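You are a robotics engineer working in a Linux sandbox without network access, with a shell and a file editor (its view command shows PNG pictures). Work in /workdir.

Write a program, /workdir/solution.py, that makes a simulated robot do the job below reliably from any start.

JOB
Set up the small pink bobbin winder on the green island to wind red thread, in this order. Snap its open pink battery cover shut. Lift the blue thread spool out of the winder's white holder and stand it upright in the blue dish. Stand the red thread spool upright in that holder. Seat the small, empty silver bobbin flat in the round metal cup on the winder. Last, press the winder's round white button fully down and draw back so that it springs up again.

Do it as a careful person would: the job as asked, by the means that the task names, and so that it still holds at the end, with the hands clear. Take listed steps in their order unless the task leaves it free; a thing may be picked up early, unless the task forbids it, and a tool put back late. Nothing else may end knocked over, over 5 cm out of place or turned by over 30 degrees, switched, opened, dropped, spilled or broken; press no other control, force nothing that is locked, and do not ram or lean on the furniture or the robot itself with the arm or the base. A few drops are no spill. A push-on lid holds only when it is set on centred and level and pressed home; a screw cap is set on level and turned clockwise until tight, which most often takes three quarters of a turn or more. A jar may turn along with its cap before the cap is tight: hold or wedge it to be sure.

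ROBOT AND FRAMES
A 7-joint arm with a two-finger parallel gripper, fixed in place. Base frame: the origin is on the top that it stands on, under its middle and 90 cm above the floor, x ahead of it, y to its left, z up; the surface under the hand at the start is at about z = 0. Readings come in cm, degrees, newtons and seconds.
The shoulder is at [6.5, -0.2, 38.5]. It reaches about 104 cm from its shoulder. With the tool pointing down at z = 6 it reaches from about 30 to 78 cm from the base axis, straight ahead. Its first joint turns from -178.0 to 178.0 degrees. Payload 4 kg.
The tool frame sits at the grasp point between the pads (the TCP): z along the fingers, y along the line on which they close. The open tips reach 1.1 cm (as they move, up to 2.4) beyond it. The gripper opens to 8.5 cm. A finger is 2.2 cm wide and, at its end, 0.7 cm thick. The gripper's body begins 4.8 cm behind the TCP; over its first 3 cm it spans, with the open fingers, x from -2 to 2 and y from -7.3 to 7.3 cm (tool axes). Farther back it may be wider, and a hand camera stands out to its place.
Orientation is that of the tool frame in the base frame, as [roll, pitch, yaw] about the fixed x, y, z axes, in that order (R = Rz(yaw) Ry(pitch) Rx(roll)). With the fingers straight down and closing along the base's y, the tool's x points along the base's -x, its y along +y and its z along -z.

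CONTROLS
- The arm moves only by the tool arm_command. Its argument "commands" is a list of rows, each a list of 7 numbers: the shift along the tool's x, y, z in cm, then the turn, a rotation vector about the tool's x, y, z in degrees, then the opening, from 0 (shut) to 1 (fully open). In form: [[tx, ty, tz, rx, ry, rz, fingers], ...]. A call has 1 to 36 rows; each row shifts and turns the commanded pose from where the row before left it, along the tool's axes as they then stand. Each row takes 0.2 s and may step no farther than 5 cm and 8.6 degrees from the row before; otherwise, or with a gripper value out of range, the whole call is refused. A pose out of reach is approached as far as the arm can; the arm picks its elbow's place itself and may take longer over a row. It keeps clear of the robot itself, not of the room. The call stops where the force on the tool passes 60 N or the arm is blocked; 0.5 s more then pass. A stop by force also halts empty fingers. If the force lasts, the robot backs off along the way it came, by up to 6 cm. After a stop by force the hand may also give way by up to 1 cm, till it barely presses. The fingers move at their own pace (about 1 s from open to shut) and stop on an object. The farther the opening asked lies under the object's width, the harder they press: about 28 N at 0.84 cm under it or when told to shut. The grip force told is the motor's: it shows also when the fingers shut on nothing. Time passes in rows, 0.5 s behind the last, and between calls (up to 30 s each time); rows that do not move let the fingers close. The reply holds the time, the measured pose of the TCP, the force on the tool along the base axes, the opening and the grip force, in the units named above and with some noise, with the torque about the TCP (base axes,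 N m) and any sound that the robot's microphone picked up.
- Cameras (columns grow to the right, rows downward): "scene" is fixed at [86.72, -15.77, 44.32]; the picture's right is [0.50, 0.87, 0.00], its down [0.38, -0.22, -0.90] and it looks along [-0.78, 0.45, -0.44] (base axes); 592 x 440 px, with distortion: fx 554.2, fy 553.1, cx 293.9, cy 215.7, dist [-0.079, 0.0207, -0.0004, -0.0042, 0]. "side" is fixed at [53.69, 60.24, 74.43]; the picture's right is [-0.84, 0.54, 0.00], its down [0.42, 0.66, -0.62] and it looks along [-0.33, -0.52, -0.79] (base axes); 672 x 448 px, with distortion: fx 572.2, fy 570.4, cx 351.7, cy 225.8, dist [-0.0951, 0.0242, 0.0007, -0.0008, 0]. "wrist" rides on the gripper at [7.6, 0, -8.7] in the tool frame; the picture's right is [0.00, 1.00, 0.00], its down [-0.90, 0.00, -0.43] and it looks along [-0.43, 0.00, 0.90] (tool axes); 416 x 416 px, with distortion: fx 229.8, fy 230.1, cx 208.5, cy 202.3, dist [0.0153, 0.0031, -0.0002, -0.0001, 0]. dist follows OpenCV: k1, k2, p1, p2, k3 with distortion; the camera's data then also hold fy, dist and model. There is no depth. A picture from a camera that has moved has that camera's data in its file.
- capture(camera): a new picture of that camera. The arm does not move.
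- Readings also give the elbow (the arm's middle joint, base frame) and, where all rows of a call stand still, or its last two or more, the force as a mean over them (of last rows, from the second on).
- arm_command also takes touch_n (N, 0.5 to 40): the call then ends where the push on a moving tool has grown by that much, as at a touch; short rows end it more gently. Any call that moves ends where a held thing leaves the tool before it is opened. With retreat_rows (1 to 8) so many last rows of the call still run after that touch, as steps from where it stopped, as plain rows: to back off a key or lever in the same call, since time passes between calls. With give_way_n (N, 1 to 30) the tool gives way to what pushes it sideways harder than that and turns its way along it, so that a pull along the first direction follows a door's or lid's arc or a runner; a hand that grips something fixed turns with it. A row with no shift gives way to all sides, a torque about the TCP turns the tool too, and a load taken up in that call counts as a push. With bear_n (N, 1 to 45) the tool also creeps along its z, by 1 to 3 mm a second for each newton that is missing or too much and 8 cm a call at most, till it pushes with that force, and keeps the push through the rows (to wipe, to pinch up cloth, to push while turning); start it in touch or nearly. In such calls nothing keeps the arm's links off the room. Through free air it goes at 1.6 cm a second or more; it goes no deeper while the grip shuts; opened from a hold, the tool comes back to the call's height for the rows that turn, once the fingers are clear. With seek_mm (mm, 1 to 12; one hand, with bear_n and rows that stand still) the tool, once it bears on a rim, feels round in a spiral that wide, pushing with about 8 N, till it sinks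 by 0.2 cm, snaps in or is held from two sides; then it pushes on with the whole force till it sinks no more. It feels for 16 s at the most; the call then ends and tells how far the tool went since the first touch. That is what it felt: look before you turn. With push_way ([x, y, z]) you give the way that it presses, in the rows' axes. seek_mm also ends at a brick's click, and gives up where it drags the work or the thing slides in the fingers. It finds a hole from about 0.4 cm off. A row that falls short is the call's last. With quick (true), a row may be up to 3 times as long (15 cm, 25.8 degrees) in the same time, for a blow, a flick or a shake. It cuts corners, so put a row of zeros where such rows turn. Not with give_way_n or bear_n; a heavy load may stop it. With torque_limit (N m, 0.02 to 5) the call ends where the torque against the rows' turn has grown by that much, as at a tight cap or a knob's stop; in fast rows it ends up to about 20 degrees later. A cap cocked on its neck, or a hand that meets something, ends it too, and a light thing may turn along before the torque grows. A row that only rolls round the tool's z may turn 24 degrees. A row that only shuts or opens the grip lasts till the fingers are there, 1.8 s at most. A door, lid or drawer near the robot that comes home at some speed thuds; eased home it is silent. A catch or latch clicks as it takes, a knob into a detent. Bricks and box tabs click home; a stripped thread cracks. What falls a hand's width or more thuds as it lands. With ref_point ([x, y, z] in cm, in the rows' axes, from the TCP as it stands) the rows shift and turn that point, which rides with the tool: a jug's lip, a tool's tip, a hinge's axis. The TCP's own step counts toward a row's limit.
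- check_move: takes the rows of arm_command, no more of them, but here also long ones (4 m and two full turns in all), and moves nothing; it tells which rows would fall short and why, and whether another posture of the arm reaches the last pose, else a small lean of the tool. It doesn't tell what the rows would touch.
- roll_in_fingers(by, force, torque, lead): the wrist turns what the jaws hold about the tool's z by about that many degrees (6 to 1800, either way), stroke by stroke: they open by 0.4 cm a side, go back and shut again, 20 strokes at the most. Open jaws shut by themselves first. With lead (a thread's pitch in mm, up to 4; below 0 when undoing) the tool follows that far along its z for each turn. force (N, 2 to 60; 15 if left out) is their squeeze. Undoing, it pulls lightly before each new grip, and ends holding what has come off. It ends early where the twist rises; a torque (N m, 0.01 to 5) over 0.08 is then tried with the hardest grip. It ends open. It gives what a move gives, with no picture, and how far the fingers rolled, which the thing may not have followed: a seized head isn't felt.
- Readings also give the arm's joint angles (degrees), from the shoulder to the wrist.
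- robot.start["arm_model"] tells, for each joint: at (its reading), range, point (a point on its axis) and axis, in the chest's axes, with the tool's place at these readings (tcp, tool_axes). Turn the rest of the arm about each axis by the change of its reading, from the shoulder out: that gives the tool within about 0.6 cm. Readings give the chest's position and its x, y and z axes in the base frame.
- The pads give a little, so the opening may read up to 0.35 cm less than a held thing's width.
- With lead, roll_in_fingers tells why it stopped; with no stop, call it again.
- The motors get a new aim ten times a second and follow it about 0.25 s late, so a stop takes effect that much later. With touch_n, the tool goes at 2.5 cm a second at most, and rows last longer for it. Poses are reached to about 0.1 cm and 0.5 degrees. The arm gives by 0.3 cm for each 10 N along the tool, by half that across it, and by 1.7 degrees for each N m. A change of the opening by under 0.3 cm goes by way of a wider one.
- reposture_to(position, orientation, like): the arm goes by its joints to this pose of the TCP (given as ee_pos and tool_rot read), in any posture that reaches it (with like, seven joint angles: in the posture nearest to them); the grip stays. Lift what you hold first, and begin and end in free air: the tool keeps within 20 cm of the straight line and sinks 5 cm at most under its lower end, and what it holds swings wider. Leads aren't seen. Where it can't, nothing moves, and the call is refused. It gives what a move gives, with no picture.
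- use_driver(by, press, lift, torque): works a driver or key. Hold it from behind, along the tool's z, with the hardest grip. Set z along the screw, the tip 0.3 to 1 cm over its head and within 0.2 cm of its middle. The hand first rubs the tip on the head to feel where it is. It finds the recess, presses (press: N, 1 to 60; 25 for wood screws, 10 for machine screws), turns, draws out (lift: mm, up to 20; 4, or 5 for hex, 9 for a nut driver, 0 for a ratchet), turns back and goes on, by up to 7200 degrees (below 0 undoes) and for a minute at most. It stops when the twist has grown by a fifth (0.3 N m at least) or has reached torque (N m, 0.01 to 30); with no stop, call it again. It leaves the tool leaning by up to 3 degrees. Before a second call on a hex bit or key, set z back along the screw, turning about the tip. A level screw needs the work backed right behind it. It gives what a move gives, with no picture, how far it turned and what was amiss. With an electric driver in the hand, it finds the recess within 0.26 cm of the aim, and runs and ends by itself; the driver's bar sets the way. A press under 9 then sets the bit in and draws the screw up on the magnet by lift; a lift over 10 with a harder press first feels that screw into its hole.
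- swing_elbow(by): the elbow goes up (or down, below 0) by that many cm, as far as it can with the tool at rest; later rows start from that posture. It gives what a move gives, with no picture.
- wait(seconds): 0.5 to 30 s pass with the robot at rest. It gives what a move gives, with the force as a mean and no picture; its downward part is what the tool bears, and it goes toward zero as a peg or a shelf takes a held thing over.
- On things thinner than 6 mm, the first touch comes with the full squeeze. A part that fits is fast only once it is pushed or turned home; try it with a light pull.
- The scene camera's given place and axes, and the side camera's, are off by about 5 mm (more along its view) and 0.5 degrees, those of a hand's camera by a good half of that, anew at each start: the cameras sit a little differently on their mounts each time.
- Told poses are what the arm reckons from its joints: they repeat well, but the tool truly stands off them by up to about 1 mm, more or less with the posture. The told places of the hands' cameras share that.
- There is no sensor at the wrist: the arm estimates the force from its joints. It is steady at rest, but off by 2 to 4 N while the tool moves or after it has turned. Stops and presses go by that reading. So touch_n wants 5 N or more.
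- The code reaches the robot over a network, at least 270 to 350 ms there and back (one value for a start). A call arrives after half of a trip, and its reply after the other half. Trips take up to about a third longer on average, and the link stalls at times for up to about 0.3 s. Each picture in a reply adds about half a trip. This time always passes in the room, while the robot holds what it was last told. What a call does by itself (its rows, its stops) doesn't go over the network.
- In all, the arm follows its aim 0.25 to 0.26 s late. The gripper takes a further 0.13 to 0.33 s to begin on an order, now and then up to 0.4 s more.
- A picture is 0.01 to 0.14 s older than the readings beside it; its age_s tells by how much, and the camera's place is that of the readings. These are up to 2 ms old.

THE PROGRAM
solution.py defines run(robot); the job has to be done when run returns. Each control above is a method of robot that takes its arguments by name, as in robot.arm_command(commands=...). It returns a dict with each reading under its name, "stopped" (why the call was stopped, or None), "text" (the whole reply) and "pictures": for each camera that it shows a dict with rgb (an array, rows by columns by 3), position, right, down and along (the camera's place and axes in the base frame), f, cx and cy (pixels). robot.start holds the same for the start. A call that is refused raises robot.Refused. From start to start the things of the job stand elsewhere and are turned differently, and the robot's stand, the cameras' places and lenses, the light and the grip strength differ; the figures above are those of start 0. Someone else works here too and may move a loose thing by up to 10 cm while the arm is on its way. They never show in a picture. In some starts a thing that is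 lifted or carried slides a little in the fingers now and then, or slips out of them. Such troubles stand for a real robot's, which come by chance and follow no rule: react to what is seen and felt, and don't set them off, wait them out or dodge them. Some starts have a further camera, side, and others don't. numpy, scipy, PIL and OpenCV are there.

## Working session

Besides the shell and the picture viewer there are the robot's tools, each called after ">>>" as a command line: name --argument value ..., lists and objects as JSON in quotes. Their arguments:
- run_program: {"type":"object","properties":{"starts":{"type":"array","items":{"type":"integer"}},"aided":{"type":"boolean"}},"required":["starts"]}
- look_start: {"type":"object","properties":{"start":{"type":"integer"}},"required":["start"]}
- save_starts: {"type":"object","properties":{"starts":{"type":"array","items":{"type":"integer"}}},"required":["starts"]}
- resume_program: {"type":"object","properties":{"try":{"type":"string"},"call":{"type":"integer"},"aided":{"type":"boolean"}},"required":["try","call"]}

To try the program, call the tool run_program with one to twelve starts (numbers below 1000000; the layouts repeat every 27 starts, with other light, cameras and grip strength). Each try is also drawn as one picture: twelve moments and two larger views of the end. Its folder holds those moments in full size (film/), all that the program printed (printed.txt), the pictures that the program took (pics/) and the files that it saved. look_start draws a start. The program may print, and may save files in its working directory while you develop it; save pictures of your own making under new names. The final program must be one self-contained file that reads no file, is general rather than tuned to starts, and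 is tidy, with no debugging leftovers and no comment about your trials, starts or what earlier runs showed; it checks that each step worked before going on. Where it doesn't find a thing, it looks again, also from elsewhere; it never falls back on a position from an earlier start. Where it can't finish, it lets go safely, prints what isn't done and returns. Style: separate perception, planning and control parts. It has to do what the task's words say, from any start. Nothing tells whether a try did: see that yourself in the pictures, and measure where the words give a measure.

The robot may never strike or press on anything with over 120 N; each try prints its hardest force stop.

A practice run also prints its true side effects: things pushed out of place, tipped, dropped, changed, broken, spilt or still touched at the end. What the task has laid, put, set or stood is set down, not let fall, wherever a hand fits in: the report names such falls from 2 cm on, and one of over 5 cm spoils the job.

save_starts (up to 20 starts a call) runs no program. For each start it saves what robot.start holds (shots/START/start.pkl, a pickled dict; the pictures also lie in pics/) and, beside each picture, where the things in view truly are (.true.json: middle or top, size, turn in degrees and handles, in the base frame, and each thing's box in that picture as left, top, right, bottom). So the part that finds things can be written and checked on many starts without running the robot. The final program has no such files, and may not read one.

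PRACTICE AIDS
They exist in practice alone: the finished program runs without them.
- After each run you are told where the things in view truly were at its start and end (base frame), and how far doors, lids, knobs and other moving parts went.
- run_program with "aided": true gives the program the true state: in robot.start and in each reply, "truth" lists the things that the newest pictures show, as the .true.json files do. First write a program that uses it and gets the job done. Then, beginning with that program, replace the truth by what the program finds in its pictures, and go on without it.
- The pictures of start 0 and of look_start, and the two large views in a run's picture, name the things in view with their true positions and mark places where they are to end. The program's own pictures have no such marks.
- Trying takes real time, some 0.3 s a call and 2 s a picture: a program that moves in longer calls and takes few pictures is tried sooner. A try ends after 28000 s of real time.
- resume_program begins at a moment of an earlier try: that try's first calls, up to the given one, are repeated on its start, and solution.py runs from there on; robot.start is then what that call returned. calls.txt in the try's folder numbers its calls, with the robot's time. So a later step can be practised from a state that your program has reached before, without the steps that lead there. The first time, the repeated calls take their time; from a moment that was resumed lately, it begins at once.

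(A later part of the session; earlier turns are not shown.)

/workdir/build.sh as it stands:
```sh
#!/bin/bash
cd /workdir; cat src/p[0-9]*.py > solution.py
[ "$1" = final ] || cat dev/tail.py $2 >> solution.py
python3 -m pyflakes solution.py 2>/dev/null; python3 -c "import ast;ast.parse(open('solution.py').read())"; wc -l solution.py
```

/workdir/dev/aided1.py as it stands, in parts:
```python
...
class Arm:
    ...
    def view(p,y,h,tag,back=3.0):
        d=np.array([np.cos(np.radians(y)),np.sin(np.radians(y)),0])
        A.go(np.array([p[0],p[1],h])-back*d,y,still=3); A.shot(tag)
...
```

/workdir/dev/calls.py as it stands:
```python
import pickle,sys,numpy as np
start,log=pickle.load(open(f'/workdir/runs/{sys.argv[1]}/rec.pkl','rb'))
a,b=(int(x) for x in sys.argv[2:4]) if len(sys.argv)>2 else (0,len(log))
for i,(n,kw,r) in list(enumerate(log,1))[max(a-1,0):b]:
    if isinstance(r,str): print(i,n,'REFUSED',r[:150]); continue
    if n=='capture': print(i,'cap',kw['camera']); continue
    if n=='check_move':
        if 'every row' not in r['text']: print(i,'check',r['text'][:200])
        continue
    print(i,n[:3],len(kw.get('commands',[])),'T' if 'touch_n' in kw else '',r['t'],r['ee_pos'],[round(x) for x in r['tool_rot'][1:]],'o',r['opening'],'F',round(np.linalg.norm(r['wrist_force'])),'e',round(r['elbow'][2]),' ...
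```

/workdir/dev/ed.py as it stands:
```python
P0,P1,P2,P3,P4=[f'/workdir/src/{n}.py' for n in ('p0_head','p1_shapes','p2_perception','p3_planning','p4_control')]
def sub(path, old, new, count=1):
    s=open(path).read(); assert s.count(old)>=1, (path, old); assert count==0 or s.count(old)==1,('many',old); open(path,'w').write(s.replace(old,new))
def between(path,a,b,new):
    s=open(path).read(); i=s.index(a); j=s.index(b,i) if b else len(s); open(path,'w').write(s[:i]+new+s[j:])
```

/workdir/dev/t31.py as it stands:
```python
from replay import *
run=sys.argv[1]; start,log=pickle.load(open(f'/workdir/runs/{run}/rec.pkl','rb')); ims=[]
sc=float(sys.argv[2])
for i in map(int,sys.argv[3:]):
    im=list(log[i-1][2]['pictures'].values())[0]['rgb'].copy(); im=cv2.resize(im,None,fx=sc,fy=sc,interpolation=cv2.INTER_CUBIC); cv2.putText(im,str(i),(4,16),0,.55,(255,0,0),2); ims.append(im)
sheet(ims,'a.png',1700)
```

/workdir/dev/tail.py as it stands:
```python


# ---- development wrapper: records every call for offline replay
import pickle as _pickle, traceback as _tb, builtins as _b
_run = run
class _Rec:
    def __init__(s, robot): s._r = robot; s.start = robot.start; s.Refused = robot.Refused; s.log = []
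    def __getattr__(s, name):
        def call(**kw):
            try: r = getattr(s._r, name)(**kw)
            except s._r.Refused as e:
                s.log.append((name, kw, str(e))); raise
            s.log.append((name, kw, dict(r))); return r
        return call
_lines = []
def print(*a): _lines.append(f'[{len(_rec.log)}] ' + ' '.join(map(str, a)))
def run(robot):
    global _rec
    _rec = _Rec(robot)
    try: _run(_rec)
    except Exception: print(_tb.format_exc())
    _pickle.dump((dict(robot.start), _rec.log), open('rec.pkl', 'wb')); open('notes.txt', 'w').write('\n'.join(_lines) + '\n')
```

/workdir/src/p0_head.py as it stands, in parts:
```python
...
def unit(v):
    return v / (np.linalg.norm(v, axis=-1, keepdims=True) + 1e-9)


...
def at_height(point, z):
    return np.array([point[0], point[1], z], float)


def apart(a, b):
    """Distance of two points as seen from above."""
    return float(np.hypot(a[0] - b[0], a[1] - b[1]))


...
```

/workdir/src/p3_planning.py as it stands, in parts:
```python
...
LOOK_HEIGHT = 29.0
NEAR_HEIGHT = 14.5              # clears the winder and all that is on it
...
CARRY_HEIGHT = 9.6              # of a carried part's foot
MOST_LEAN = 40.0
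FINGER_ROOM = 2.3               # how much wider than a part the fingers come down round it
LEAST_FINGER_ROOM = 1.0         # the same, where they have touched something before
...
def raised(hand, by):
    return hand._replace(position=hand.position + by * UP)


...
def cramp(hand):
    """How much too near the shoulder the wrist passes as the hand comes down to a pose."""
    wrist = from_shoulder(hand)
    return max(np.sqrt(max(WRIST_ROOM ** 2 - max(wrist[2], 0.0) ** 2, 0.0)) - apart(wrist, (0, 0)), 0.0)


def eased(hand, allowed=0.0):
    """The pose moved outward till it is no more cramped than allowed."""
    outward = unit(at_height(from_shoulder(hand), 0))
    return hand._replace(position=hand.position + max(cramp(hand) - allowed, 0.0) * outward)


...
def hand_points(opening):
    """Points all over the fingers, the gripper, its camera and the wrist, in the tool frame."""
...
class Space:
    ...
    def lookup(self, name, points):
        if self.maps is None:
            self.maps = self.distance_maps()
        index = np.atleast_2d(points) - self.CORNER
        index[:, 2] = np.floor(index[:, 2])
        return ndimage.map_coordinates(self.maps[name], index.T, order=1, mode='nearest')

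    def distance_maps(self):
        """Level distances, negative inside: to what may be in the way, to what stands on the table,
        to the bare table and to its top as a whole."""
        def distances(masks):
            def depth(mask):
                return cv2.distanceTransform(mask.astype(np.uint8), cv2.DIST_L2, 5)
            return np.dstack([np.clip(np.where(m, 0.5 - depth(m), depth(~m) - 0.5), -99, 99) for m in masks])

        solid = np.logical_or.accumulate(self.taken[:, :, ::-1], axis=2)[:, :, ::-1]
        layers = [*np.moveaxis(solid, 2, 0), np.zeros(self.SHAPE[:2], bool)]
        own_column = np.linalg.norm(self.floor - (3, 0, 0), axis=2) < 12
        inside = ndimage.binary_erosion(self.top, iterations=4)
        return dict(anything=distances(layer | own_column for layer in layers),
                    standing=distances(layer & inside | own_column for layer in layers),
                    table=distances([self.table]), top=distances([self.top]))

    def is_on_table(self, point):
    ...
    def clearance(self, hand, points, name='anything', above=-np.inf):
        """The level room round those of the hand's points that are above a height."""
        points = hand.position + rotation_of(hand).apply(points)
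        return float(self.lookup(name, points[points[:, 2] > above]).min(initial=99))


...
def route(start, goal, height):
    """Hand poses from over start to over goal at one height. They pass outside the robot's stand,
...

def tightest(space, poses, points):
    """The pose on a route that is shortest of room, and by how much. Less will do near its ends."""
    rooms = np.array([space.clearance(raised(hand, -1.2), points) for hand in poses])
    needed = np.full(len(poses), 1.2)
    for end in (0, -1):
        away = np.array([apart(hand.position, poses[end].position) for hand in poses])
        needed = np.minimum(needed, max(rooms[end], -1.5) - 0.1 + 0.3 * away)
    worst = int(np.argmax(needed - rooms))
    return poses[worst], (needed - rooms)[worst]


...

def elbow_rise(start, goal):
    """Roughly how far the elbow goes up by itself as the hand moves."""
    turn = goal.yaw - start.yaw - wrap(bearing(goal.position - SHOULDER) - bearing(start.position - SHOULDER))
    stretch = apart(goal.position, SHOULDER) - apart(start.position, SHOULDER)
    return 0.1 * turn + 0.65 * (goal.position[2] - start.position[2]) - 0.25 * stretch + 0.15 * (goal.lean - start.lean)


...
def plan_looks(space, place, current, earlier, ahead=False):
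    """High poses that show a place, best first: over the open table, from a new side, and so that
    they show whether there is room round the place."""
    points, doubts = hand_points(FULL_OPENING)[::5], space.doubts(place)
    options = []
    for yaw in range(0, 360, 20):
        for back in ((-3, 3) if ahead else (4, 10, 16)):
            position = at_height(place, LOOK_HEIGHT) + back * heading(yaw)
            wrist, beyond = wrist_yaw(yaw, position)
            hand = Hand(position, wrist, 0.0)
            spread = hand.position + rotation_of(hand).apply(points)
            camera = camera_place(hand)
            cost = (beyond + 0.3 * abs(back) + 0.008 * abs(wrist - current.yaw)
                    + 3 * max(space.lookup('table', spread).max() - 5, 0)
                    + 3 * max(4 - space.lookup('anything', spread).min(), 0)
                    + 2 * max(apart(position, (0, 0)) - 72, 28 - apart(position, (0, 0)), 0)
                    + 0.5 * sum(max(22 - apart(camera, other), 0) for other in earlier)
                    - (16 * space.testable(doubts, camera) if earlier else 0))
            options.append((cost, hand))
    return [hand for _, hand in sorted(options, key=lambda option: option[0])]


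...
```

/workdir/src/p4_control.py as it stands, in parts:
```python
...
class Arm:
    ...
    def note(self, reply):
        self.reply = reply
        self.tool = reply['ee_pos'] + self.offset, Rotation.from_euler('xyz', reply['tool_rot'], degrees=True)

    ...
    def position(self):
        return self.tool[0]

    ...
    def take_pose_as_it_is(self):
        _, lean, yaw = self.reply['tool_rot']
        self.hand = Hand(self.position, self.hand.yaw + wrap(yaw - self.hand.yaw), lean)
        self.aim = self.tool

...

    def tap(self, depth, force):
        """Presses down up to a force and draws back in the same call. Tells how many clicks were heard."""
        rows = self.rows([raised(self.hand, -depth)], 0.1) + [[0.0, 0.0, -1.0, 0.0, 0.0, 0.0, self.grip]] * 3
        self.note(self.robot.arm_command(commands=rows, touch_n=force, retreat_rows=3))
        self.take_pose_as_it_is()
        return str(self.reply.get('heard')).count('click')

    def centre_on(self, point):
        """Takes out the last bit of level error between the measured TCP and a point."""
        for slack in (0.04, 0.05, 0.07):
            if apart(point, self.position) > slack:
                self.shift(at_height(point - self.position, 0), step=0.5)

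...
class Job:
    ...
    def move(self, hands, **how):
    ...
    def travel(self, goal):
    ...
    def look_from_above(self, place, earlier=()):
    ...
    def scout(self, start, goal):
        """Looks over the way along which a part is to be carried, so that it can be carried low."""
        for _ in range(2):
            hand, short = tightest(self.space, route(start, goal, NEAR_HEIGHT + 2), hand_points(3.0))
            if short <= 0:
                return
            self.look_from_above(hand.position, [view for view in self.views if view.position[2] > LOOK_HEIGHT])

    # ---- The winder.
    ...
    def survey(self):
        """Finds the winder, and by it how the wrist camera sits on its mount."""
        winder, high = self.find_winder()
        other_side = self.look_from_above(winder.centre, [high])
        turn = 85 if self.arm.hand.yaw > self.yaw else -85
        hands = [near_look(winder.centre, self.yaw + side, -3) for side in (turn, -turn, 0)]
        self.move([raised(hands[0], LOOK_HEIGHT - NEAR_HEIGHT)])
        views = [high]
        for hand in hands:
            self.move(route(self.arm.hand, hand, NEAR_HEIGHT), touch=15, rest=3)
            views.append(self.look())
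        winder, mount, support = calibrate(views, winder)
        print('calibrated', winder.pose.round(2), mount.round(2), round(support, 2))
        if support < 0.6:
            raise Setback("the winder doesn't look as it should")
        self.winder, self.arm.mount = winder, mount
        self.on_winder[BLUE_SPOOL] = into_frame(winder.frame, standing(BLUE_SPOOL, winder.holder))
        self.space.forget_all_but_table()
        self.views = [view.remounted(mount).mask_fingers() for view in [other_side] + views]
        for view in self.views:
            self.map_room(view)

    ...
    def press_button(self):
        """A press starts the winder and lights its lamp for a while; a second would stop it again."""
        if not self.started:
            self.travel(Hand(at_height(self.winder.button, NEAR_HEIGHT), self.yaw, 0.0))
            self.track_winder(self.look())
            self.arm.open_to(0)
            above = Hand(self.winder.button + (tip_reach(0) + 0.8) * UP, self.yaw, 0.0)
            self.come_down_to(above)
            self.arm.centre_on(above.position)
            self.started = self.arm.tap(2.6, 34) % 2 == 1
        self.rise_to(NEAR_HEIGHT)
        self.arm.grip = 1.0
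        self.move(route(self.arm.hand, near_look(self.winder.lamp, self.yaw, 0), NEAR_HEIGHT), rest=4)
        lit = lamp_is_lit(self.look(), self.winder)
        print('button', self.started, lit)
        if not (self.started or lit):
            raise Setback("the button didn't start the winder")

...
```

View /workdir/dev/a.png

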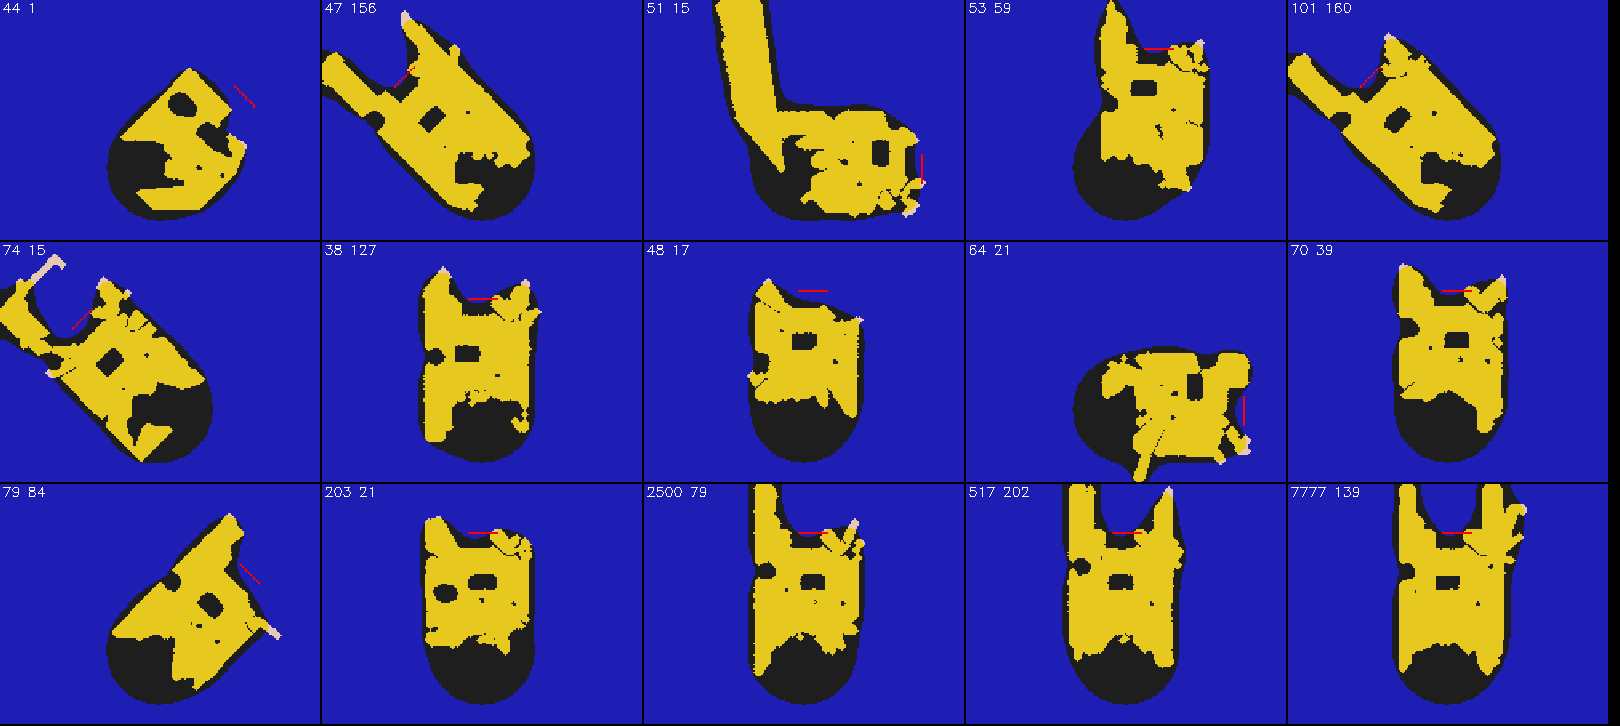

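```bash
cd /workdir && cat > /tmp/e4.py <<'E'
from ed import *
sub(P3,"""MOST_LEAN = 40.0
""","""TALL_ROOM = 4.5                 # kept from what may reach up to any height
MOST_LEAN = 40.0
""")
sub(P3,'''        """Level distances, negative inside: to what may be in the way, to what stands on the table,
        to the bare table and to its top as a whole."""
''','''        """Level distances, negative inside: to what may be in the way, to what stands on the table,
        to the bare table, to its top as a whole, and to where something tall may be, which is
        well within any wide stretch that shows no table."""
''')
sub(P3,"""        return dict(anything=""","""        unknown = ~self.table & (np.linalg.norm(self.floor, axis=2) > 30)
        return dict(anything=""")
sub(P3,"""                    table=distances([self.table]), top=distances([self.top]))
""","""                    table=distances([self.table]), top=distances([self.top]),
                    tall=distances([ndimage.gaussian_filter(1.0 * unknown, 8) > 0.65]))
""")
between(P3,"def tightest(","def elbow_rise(",'''def shortfalls(space, poses, points, name='anything', wanted=1.2):
    """How much room each pose of a route lacks. Less will do near its ends."""
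    rooms = np.array([space.clearance(raised(hand, -1.2), points, name) for hand in poses])
    needed = np.full(len(poses), wanted)
    for end in (0, -1):
        away = np.array([apart(hand.position, poses[end].position) for hand in poses])
        needed = np.minimum(needed, max(rooms[end], -1.5) - 0.1 + 0.3 * away)
    return np.maximum(needed - rooms, 0.0)


def clear_of_tall_things(space, poses, points):
    """The route drawn back toward the robot where it would come near to what may be tall."""
    def drawn_back(hand, by):
        by = min(by, max(apart(hand.position, (0, 0)) - 32, 0.0))
        return eased(hand._replace(position=hand.position - by * unit(at_height(hand.position, 0))), cramp(hand))

    for _ in range(4):
        short = shortfalls(space, poses, points, 'tall', TALL_ROOM)
        poses = [poses[0], *map(drawn_back, poses[1:-1], short[1:-1]), poses[-1]]
    return poses


def plan_travel(space, start, goal, points):
    """The lowest route that is known to be clear; all but the tall things end below LOOK_HEIGHT."""
    height = max(start.position[2], goal.position[2])
    while True:
        poses = clear_of_tall_things(space, route(start, goal, height), points)
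        if height >= LOOK_HEIGHT or not shortfalls(space, poses, points).any():
            return poses
        height = min(height + 1.5, LOOK_HEIGHT)


''')
sub(P3,"""                    + 3 * max(space.lookup('table', spread).max() - 5, 0)
""","""                    + 3 * max(space.lookup('table', spread).max() - 5, 0)
                    + max(TALL_ROOM + 1 - space.lookup('tall', spread).min(), 0) ** 2
""")
sub(P4,"""            hand, short = tightest(self.space, route(start, goal, NEAR_HEIGHT + 2), hand_points(3.0))
            if short <= 0:
                return
            self.look_from_above(hand.position, [view for view in self.views if view.position[2] > LOOK_HEIGHT])
""","""            poses = route(start, goal, NEAR_HEIGHT + 2)
            short = shortfalls(self.space, poses, hand_points(3.0))
            if not short.any():
                return
            high_views = [view for view in self.views if view.position[2] > LOOK_HEIGHT]
            self.look_from_above(poses[np.argmax(short)].position, high_views)
""")
sub(P4,"        self.move([raised(hands[0], LOOK_HEIGHT - NEAR_HEIGHT)])\n","        self.travel(raised(hands[0], LOOK_HEIGHT - NEAR_HEIGHT))\n")
between(P4,"    def tap(self","    def centre_on(",'''    def press(self, depth):
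        """Aims so far down, where the arm's give sets the force, and draws back. Counts the clicks.
        A stop by touch won't do here: the hand then eases off and on, which can switch twice."""
        clicks = 0
        for way, count in ((depth, int(depth / 0.1)), (-depth, 3)):
            self.note(self.robot.arm_command(commands=[[0.0, 0.0, way / count, 0.0, 0.0, 0.0, self.grip]] * count))
            clicks += str(self.reply.get('heard')).count('click')
        self.take_pose_as_it_is()
        return clicks

''')
sub(P4,"self.arm.tap(2.6, 34) % 2 == 1","self.arm.press(2.5) % 2 == 1")
E
PYTHONPATH=dev python3 /tmp/e4.py && ./build.sh && grep -n tightest src/*.py; sed -n '/hover red spool/,/seat red/p' runs/022_start5003/notes.txt | sed 's/array//g; s/  */ /g' | cut -c1-150;  python3 dev/calls.py 022_start203 181 188 | cut -c1-200
```

```text
1889 solution.py
[104] hover red spool 0.0 [-1.28 -0.64 0. ] -120 0.0
[104] Setback: the red spool isn't where it was.
[111] seek red spool [40. -7. 3.] [(0.82, 1.09, ([40.7, -5.7, 2.5]))]
[117] room [(-90, 0.0, 4.8), (-75, 0.0, 4.7), (-60, 0.0, 4.7), (-105, 0.0, 4.7)]
[122] hover red spool 0.92 [-0.06 0.02 -0. ] -90 0.0
[124] pre 0.05 [-0.03 -0.12 -0. ]
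[124] Setback: the red spool isn't between the fingers.
[131] seek red spool [ 45. -11. 3.] [(0.83, 1.11, ([ 45.5, -10. , 2.5]))]
[137] room [(-105, 0.0, 3.4), (-120, 0.0, 3.6), (-135, 0.0, 3.9), (-90, 0.0, 2.6)]
[143] hover red spool 0.92 [-0.04 -0.05 -0. ] -105 0.0
[145] pre 0.88 [-0.02 0.04 -0. ]
[149] held 0.92 [ 0.01 -0.01 0. ] -0.2
[152] held 0.9 [ 0.01 0. -0. ] 0.0
[152] winder 0.77 [-0.02 -0.04 0. ]
[154] held 0.95 [ 0. 0. -0.] 0.1
[154] winder 0.7 [-0.02 0.04 0.03]
[157] red spool stopped [-0.01 0.01 0.02]
[164] seat red spool 0.91 [-0.01 -0.01]
182 arm 1  401.5 [27.04, 18.23, 28.98] [0, -40] o 4.32 F 2 e 53 j7 5  
183 arm 13  404.9 [13.3, 21.73, 29.04] [0, 15] o 4.32 F 2 e 59 j7 29  
184 arm 16 T 410.4 [13.33, 21.66, 17.68] [0, 15] o 4.32 F 1 e 40 j7 48  
185 swi 0  412.0 [13.25, 21.75, 17.74] [0, 15] o 4.32 F 2 e 48 j7 41  
186 arm 9 T 413.1 [13.29, 21.68, 17.63] [0, 15] o 4.32 F 2 e 41 j7 47  
187 arm 9 T 414.1 [13.23, 21.75, 17.24] [0, 15] o 4.32 F 1 e 34 j7 54  
188 arm 7  416.3 [13.25, 21.71, 18.2] [0, 15] o 4.32 F 1 e 36 j7 53  
```

```bash
cd /workdir/dev && python3 calls.py 022_start5003 121 125 | cut -c1-150; python3 t31.py 022_start5003 1.0 122 124 131
```

```text
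121 arm 20 T 280.9 [40.79, -5.66, 12.8] [0, -90] o 5.12 F 2 e 46 j7 -3  
122 cap wrist
123 arm 13 T 286.0 [40.68, -5.68, 4.79] [0, -90] o 5.12 F 2 e 39 j7 -2  
124 cap wrist
125 arm 13  289.9 [40.68, -5.65, 14.52] [0, -90] o 5.12 F 1 e 47 j7 -4  
```

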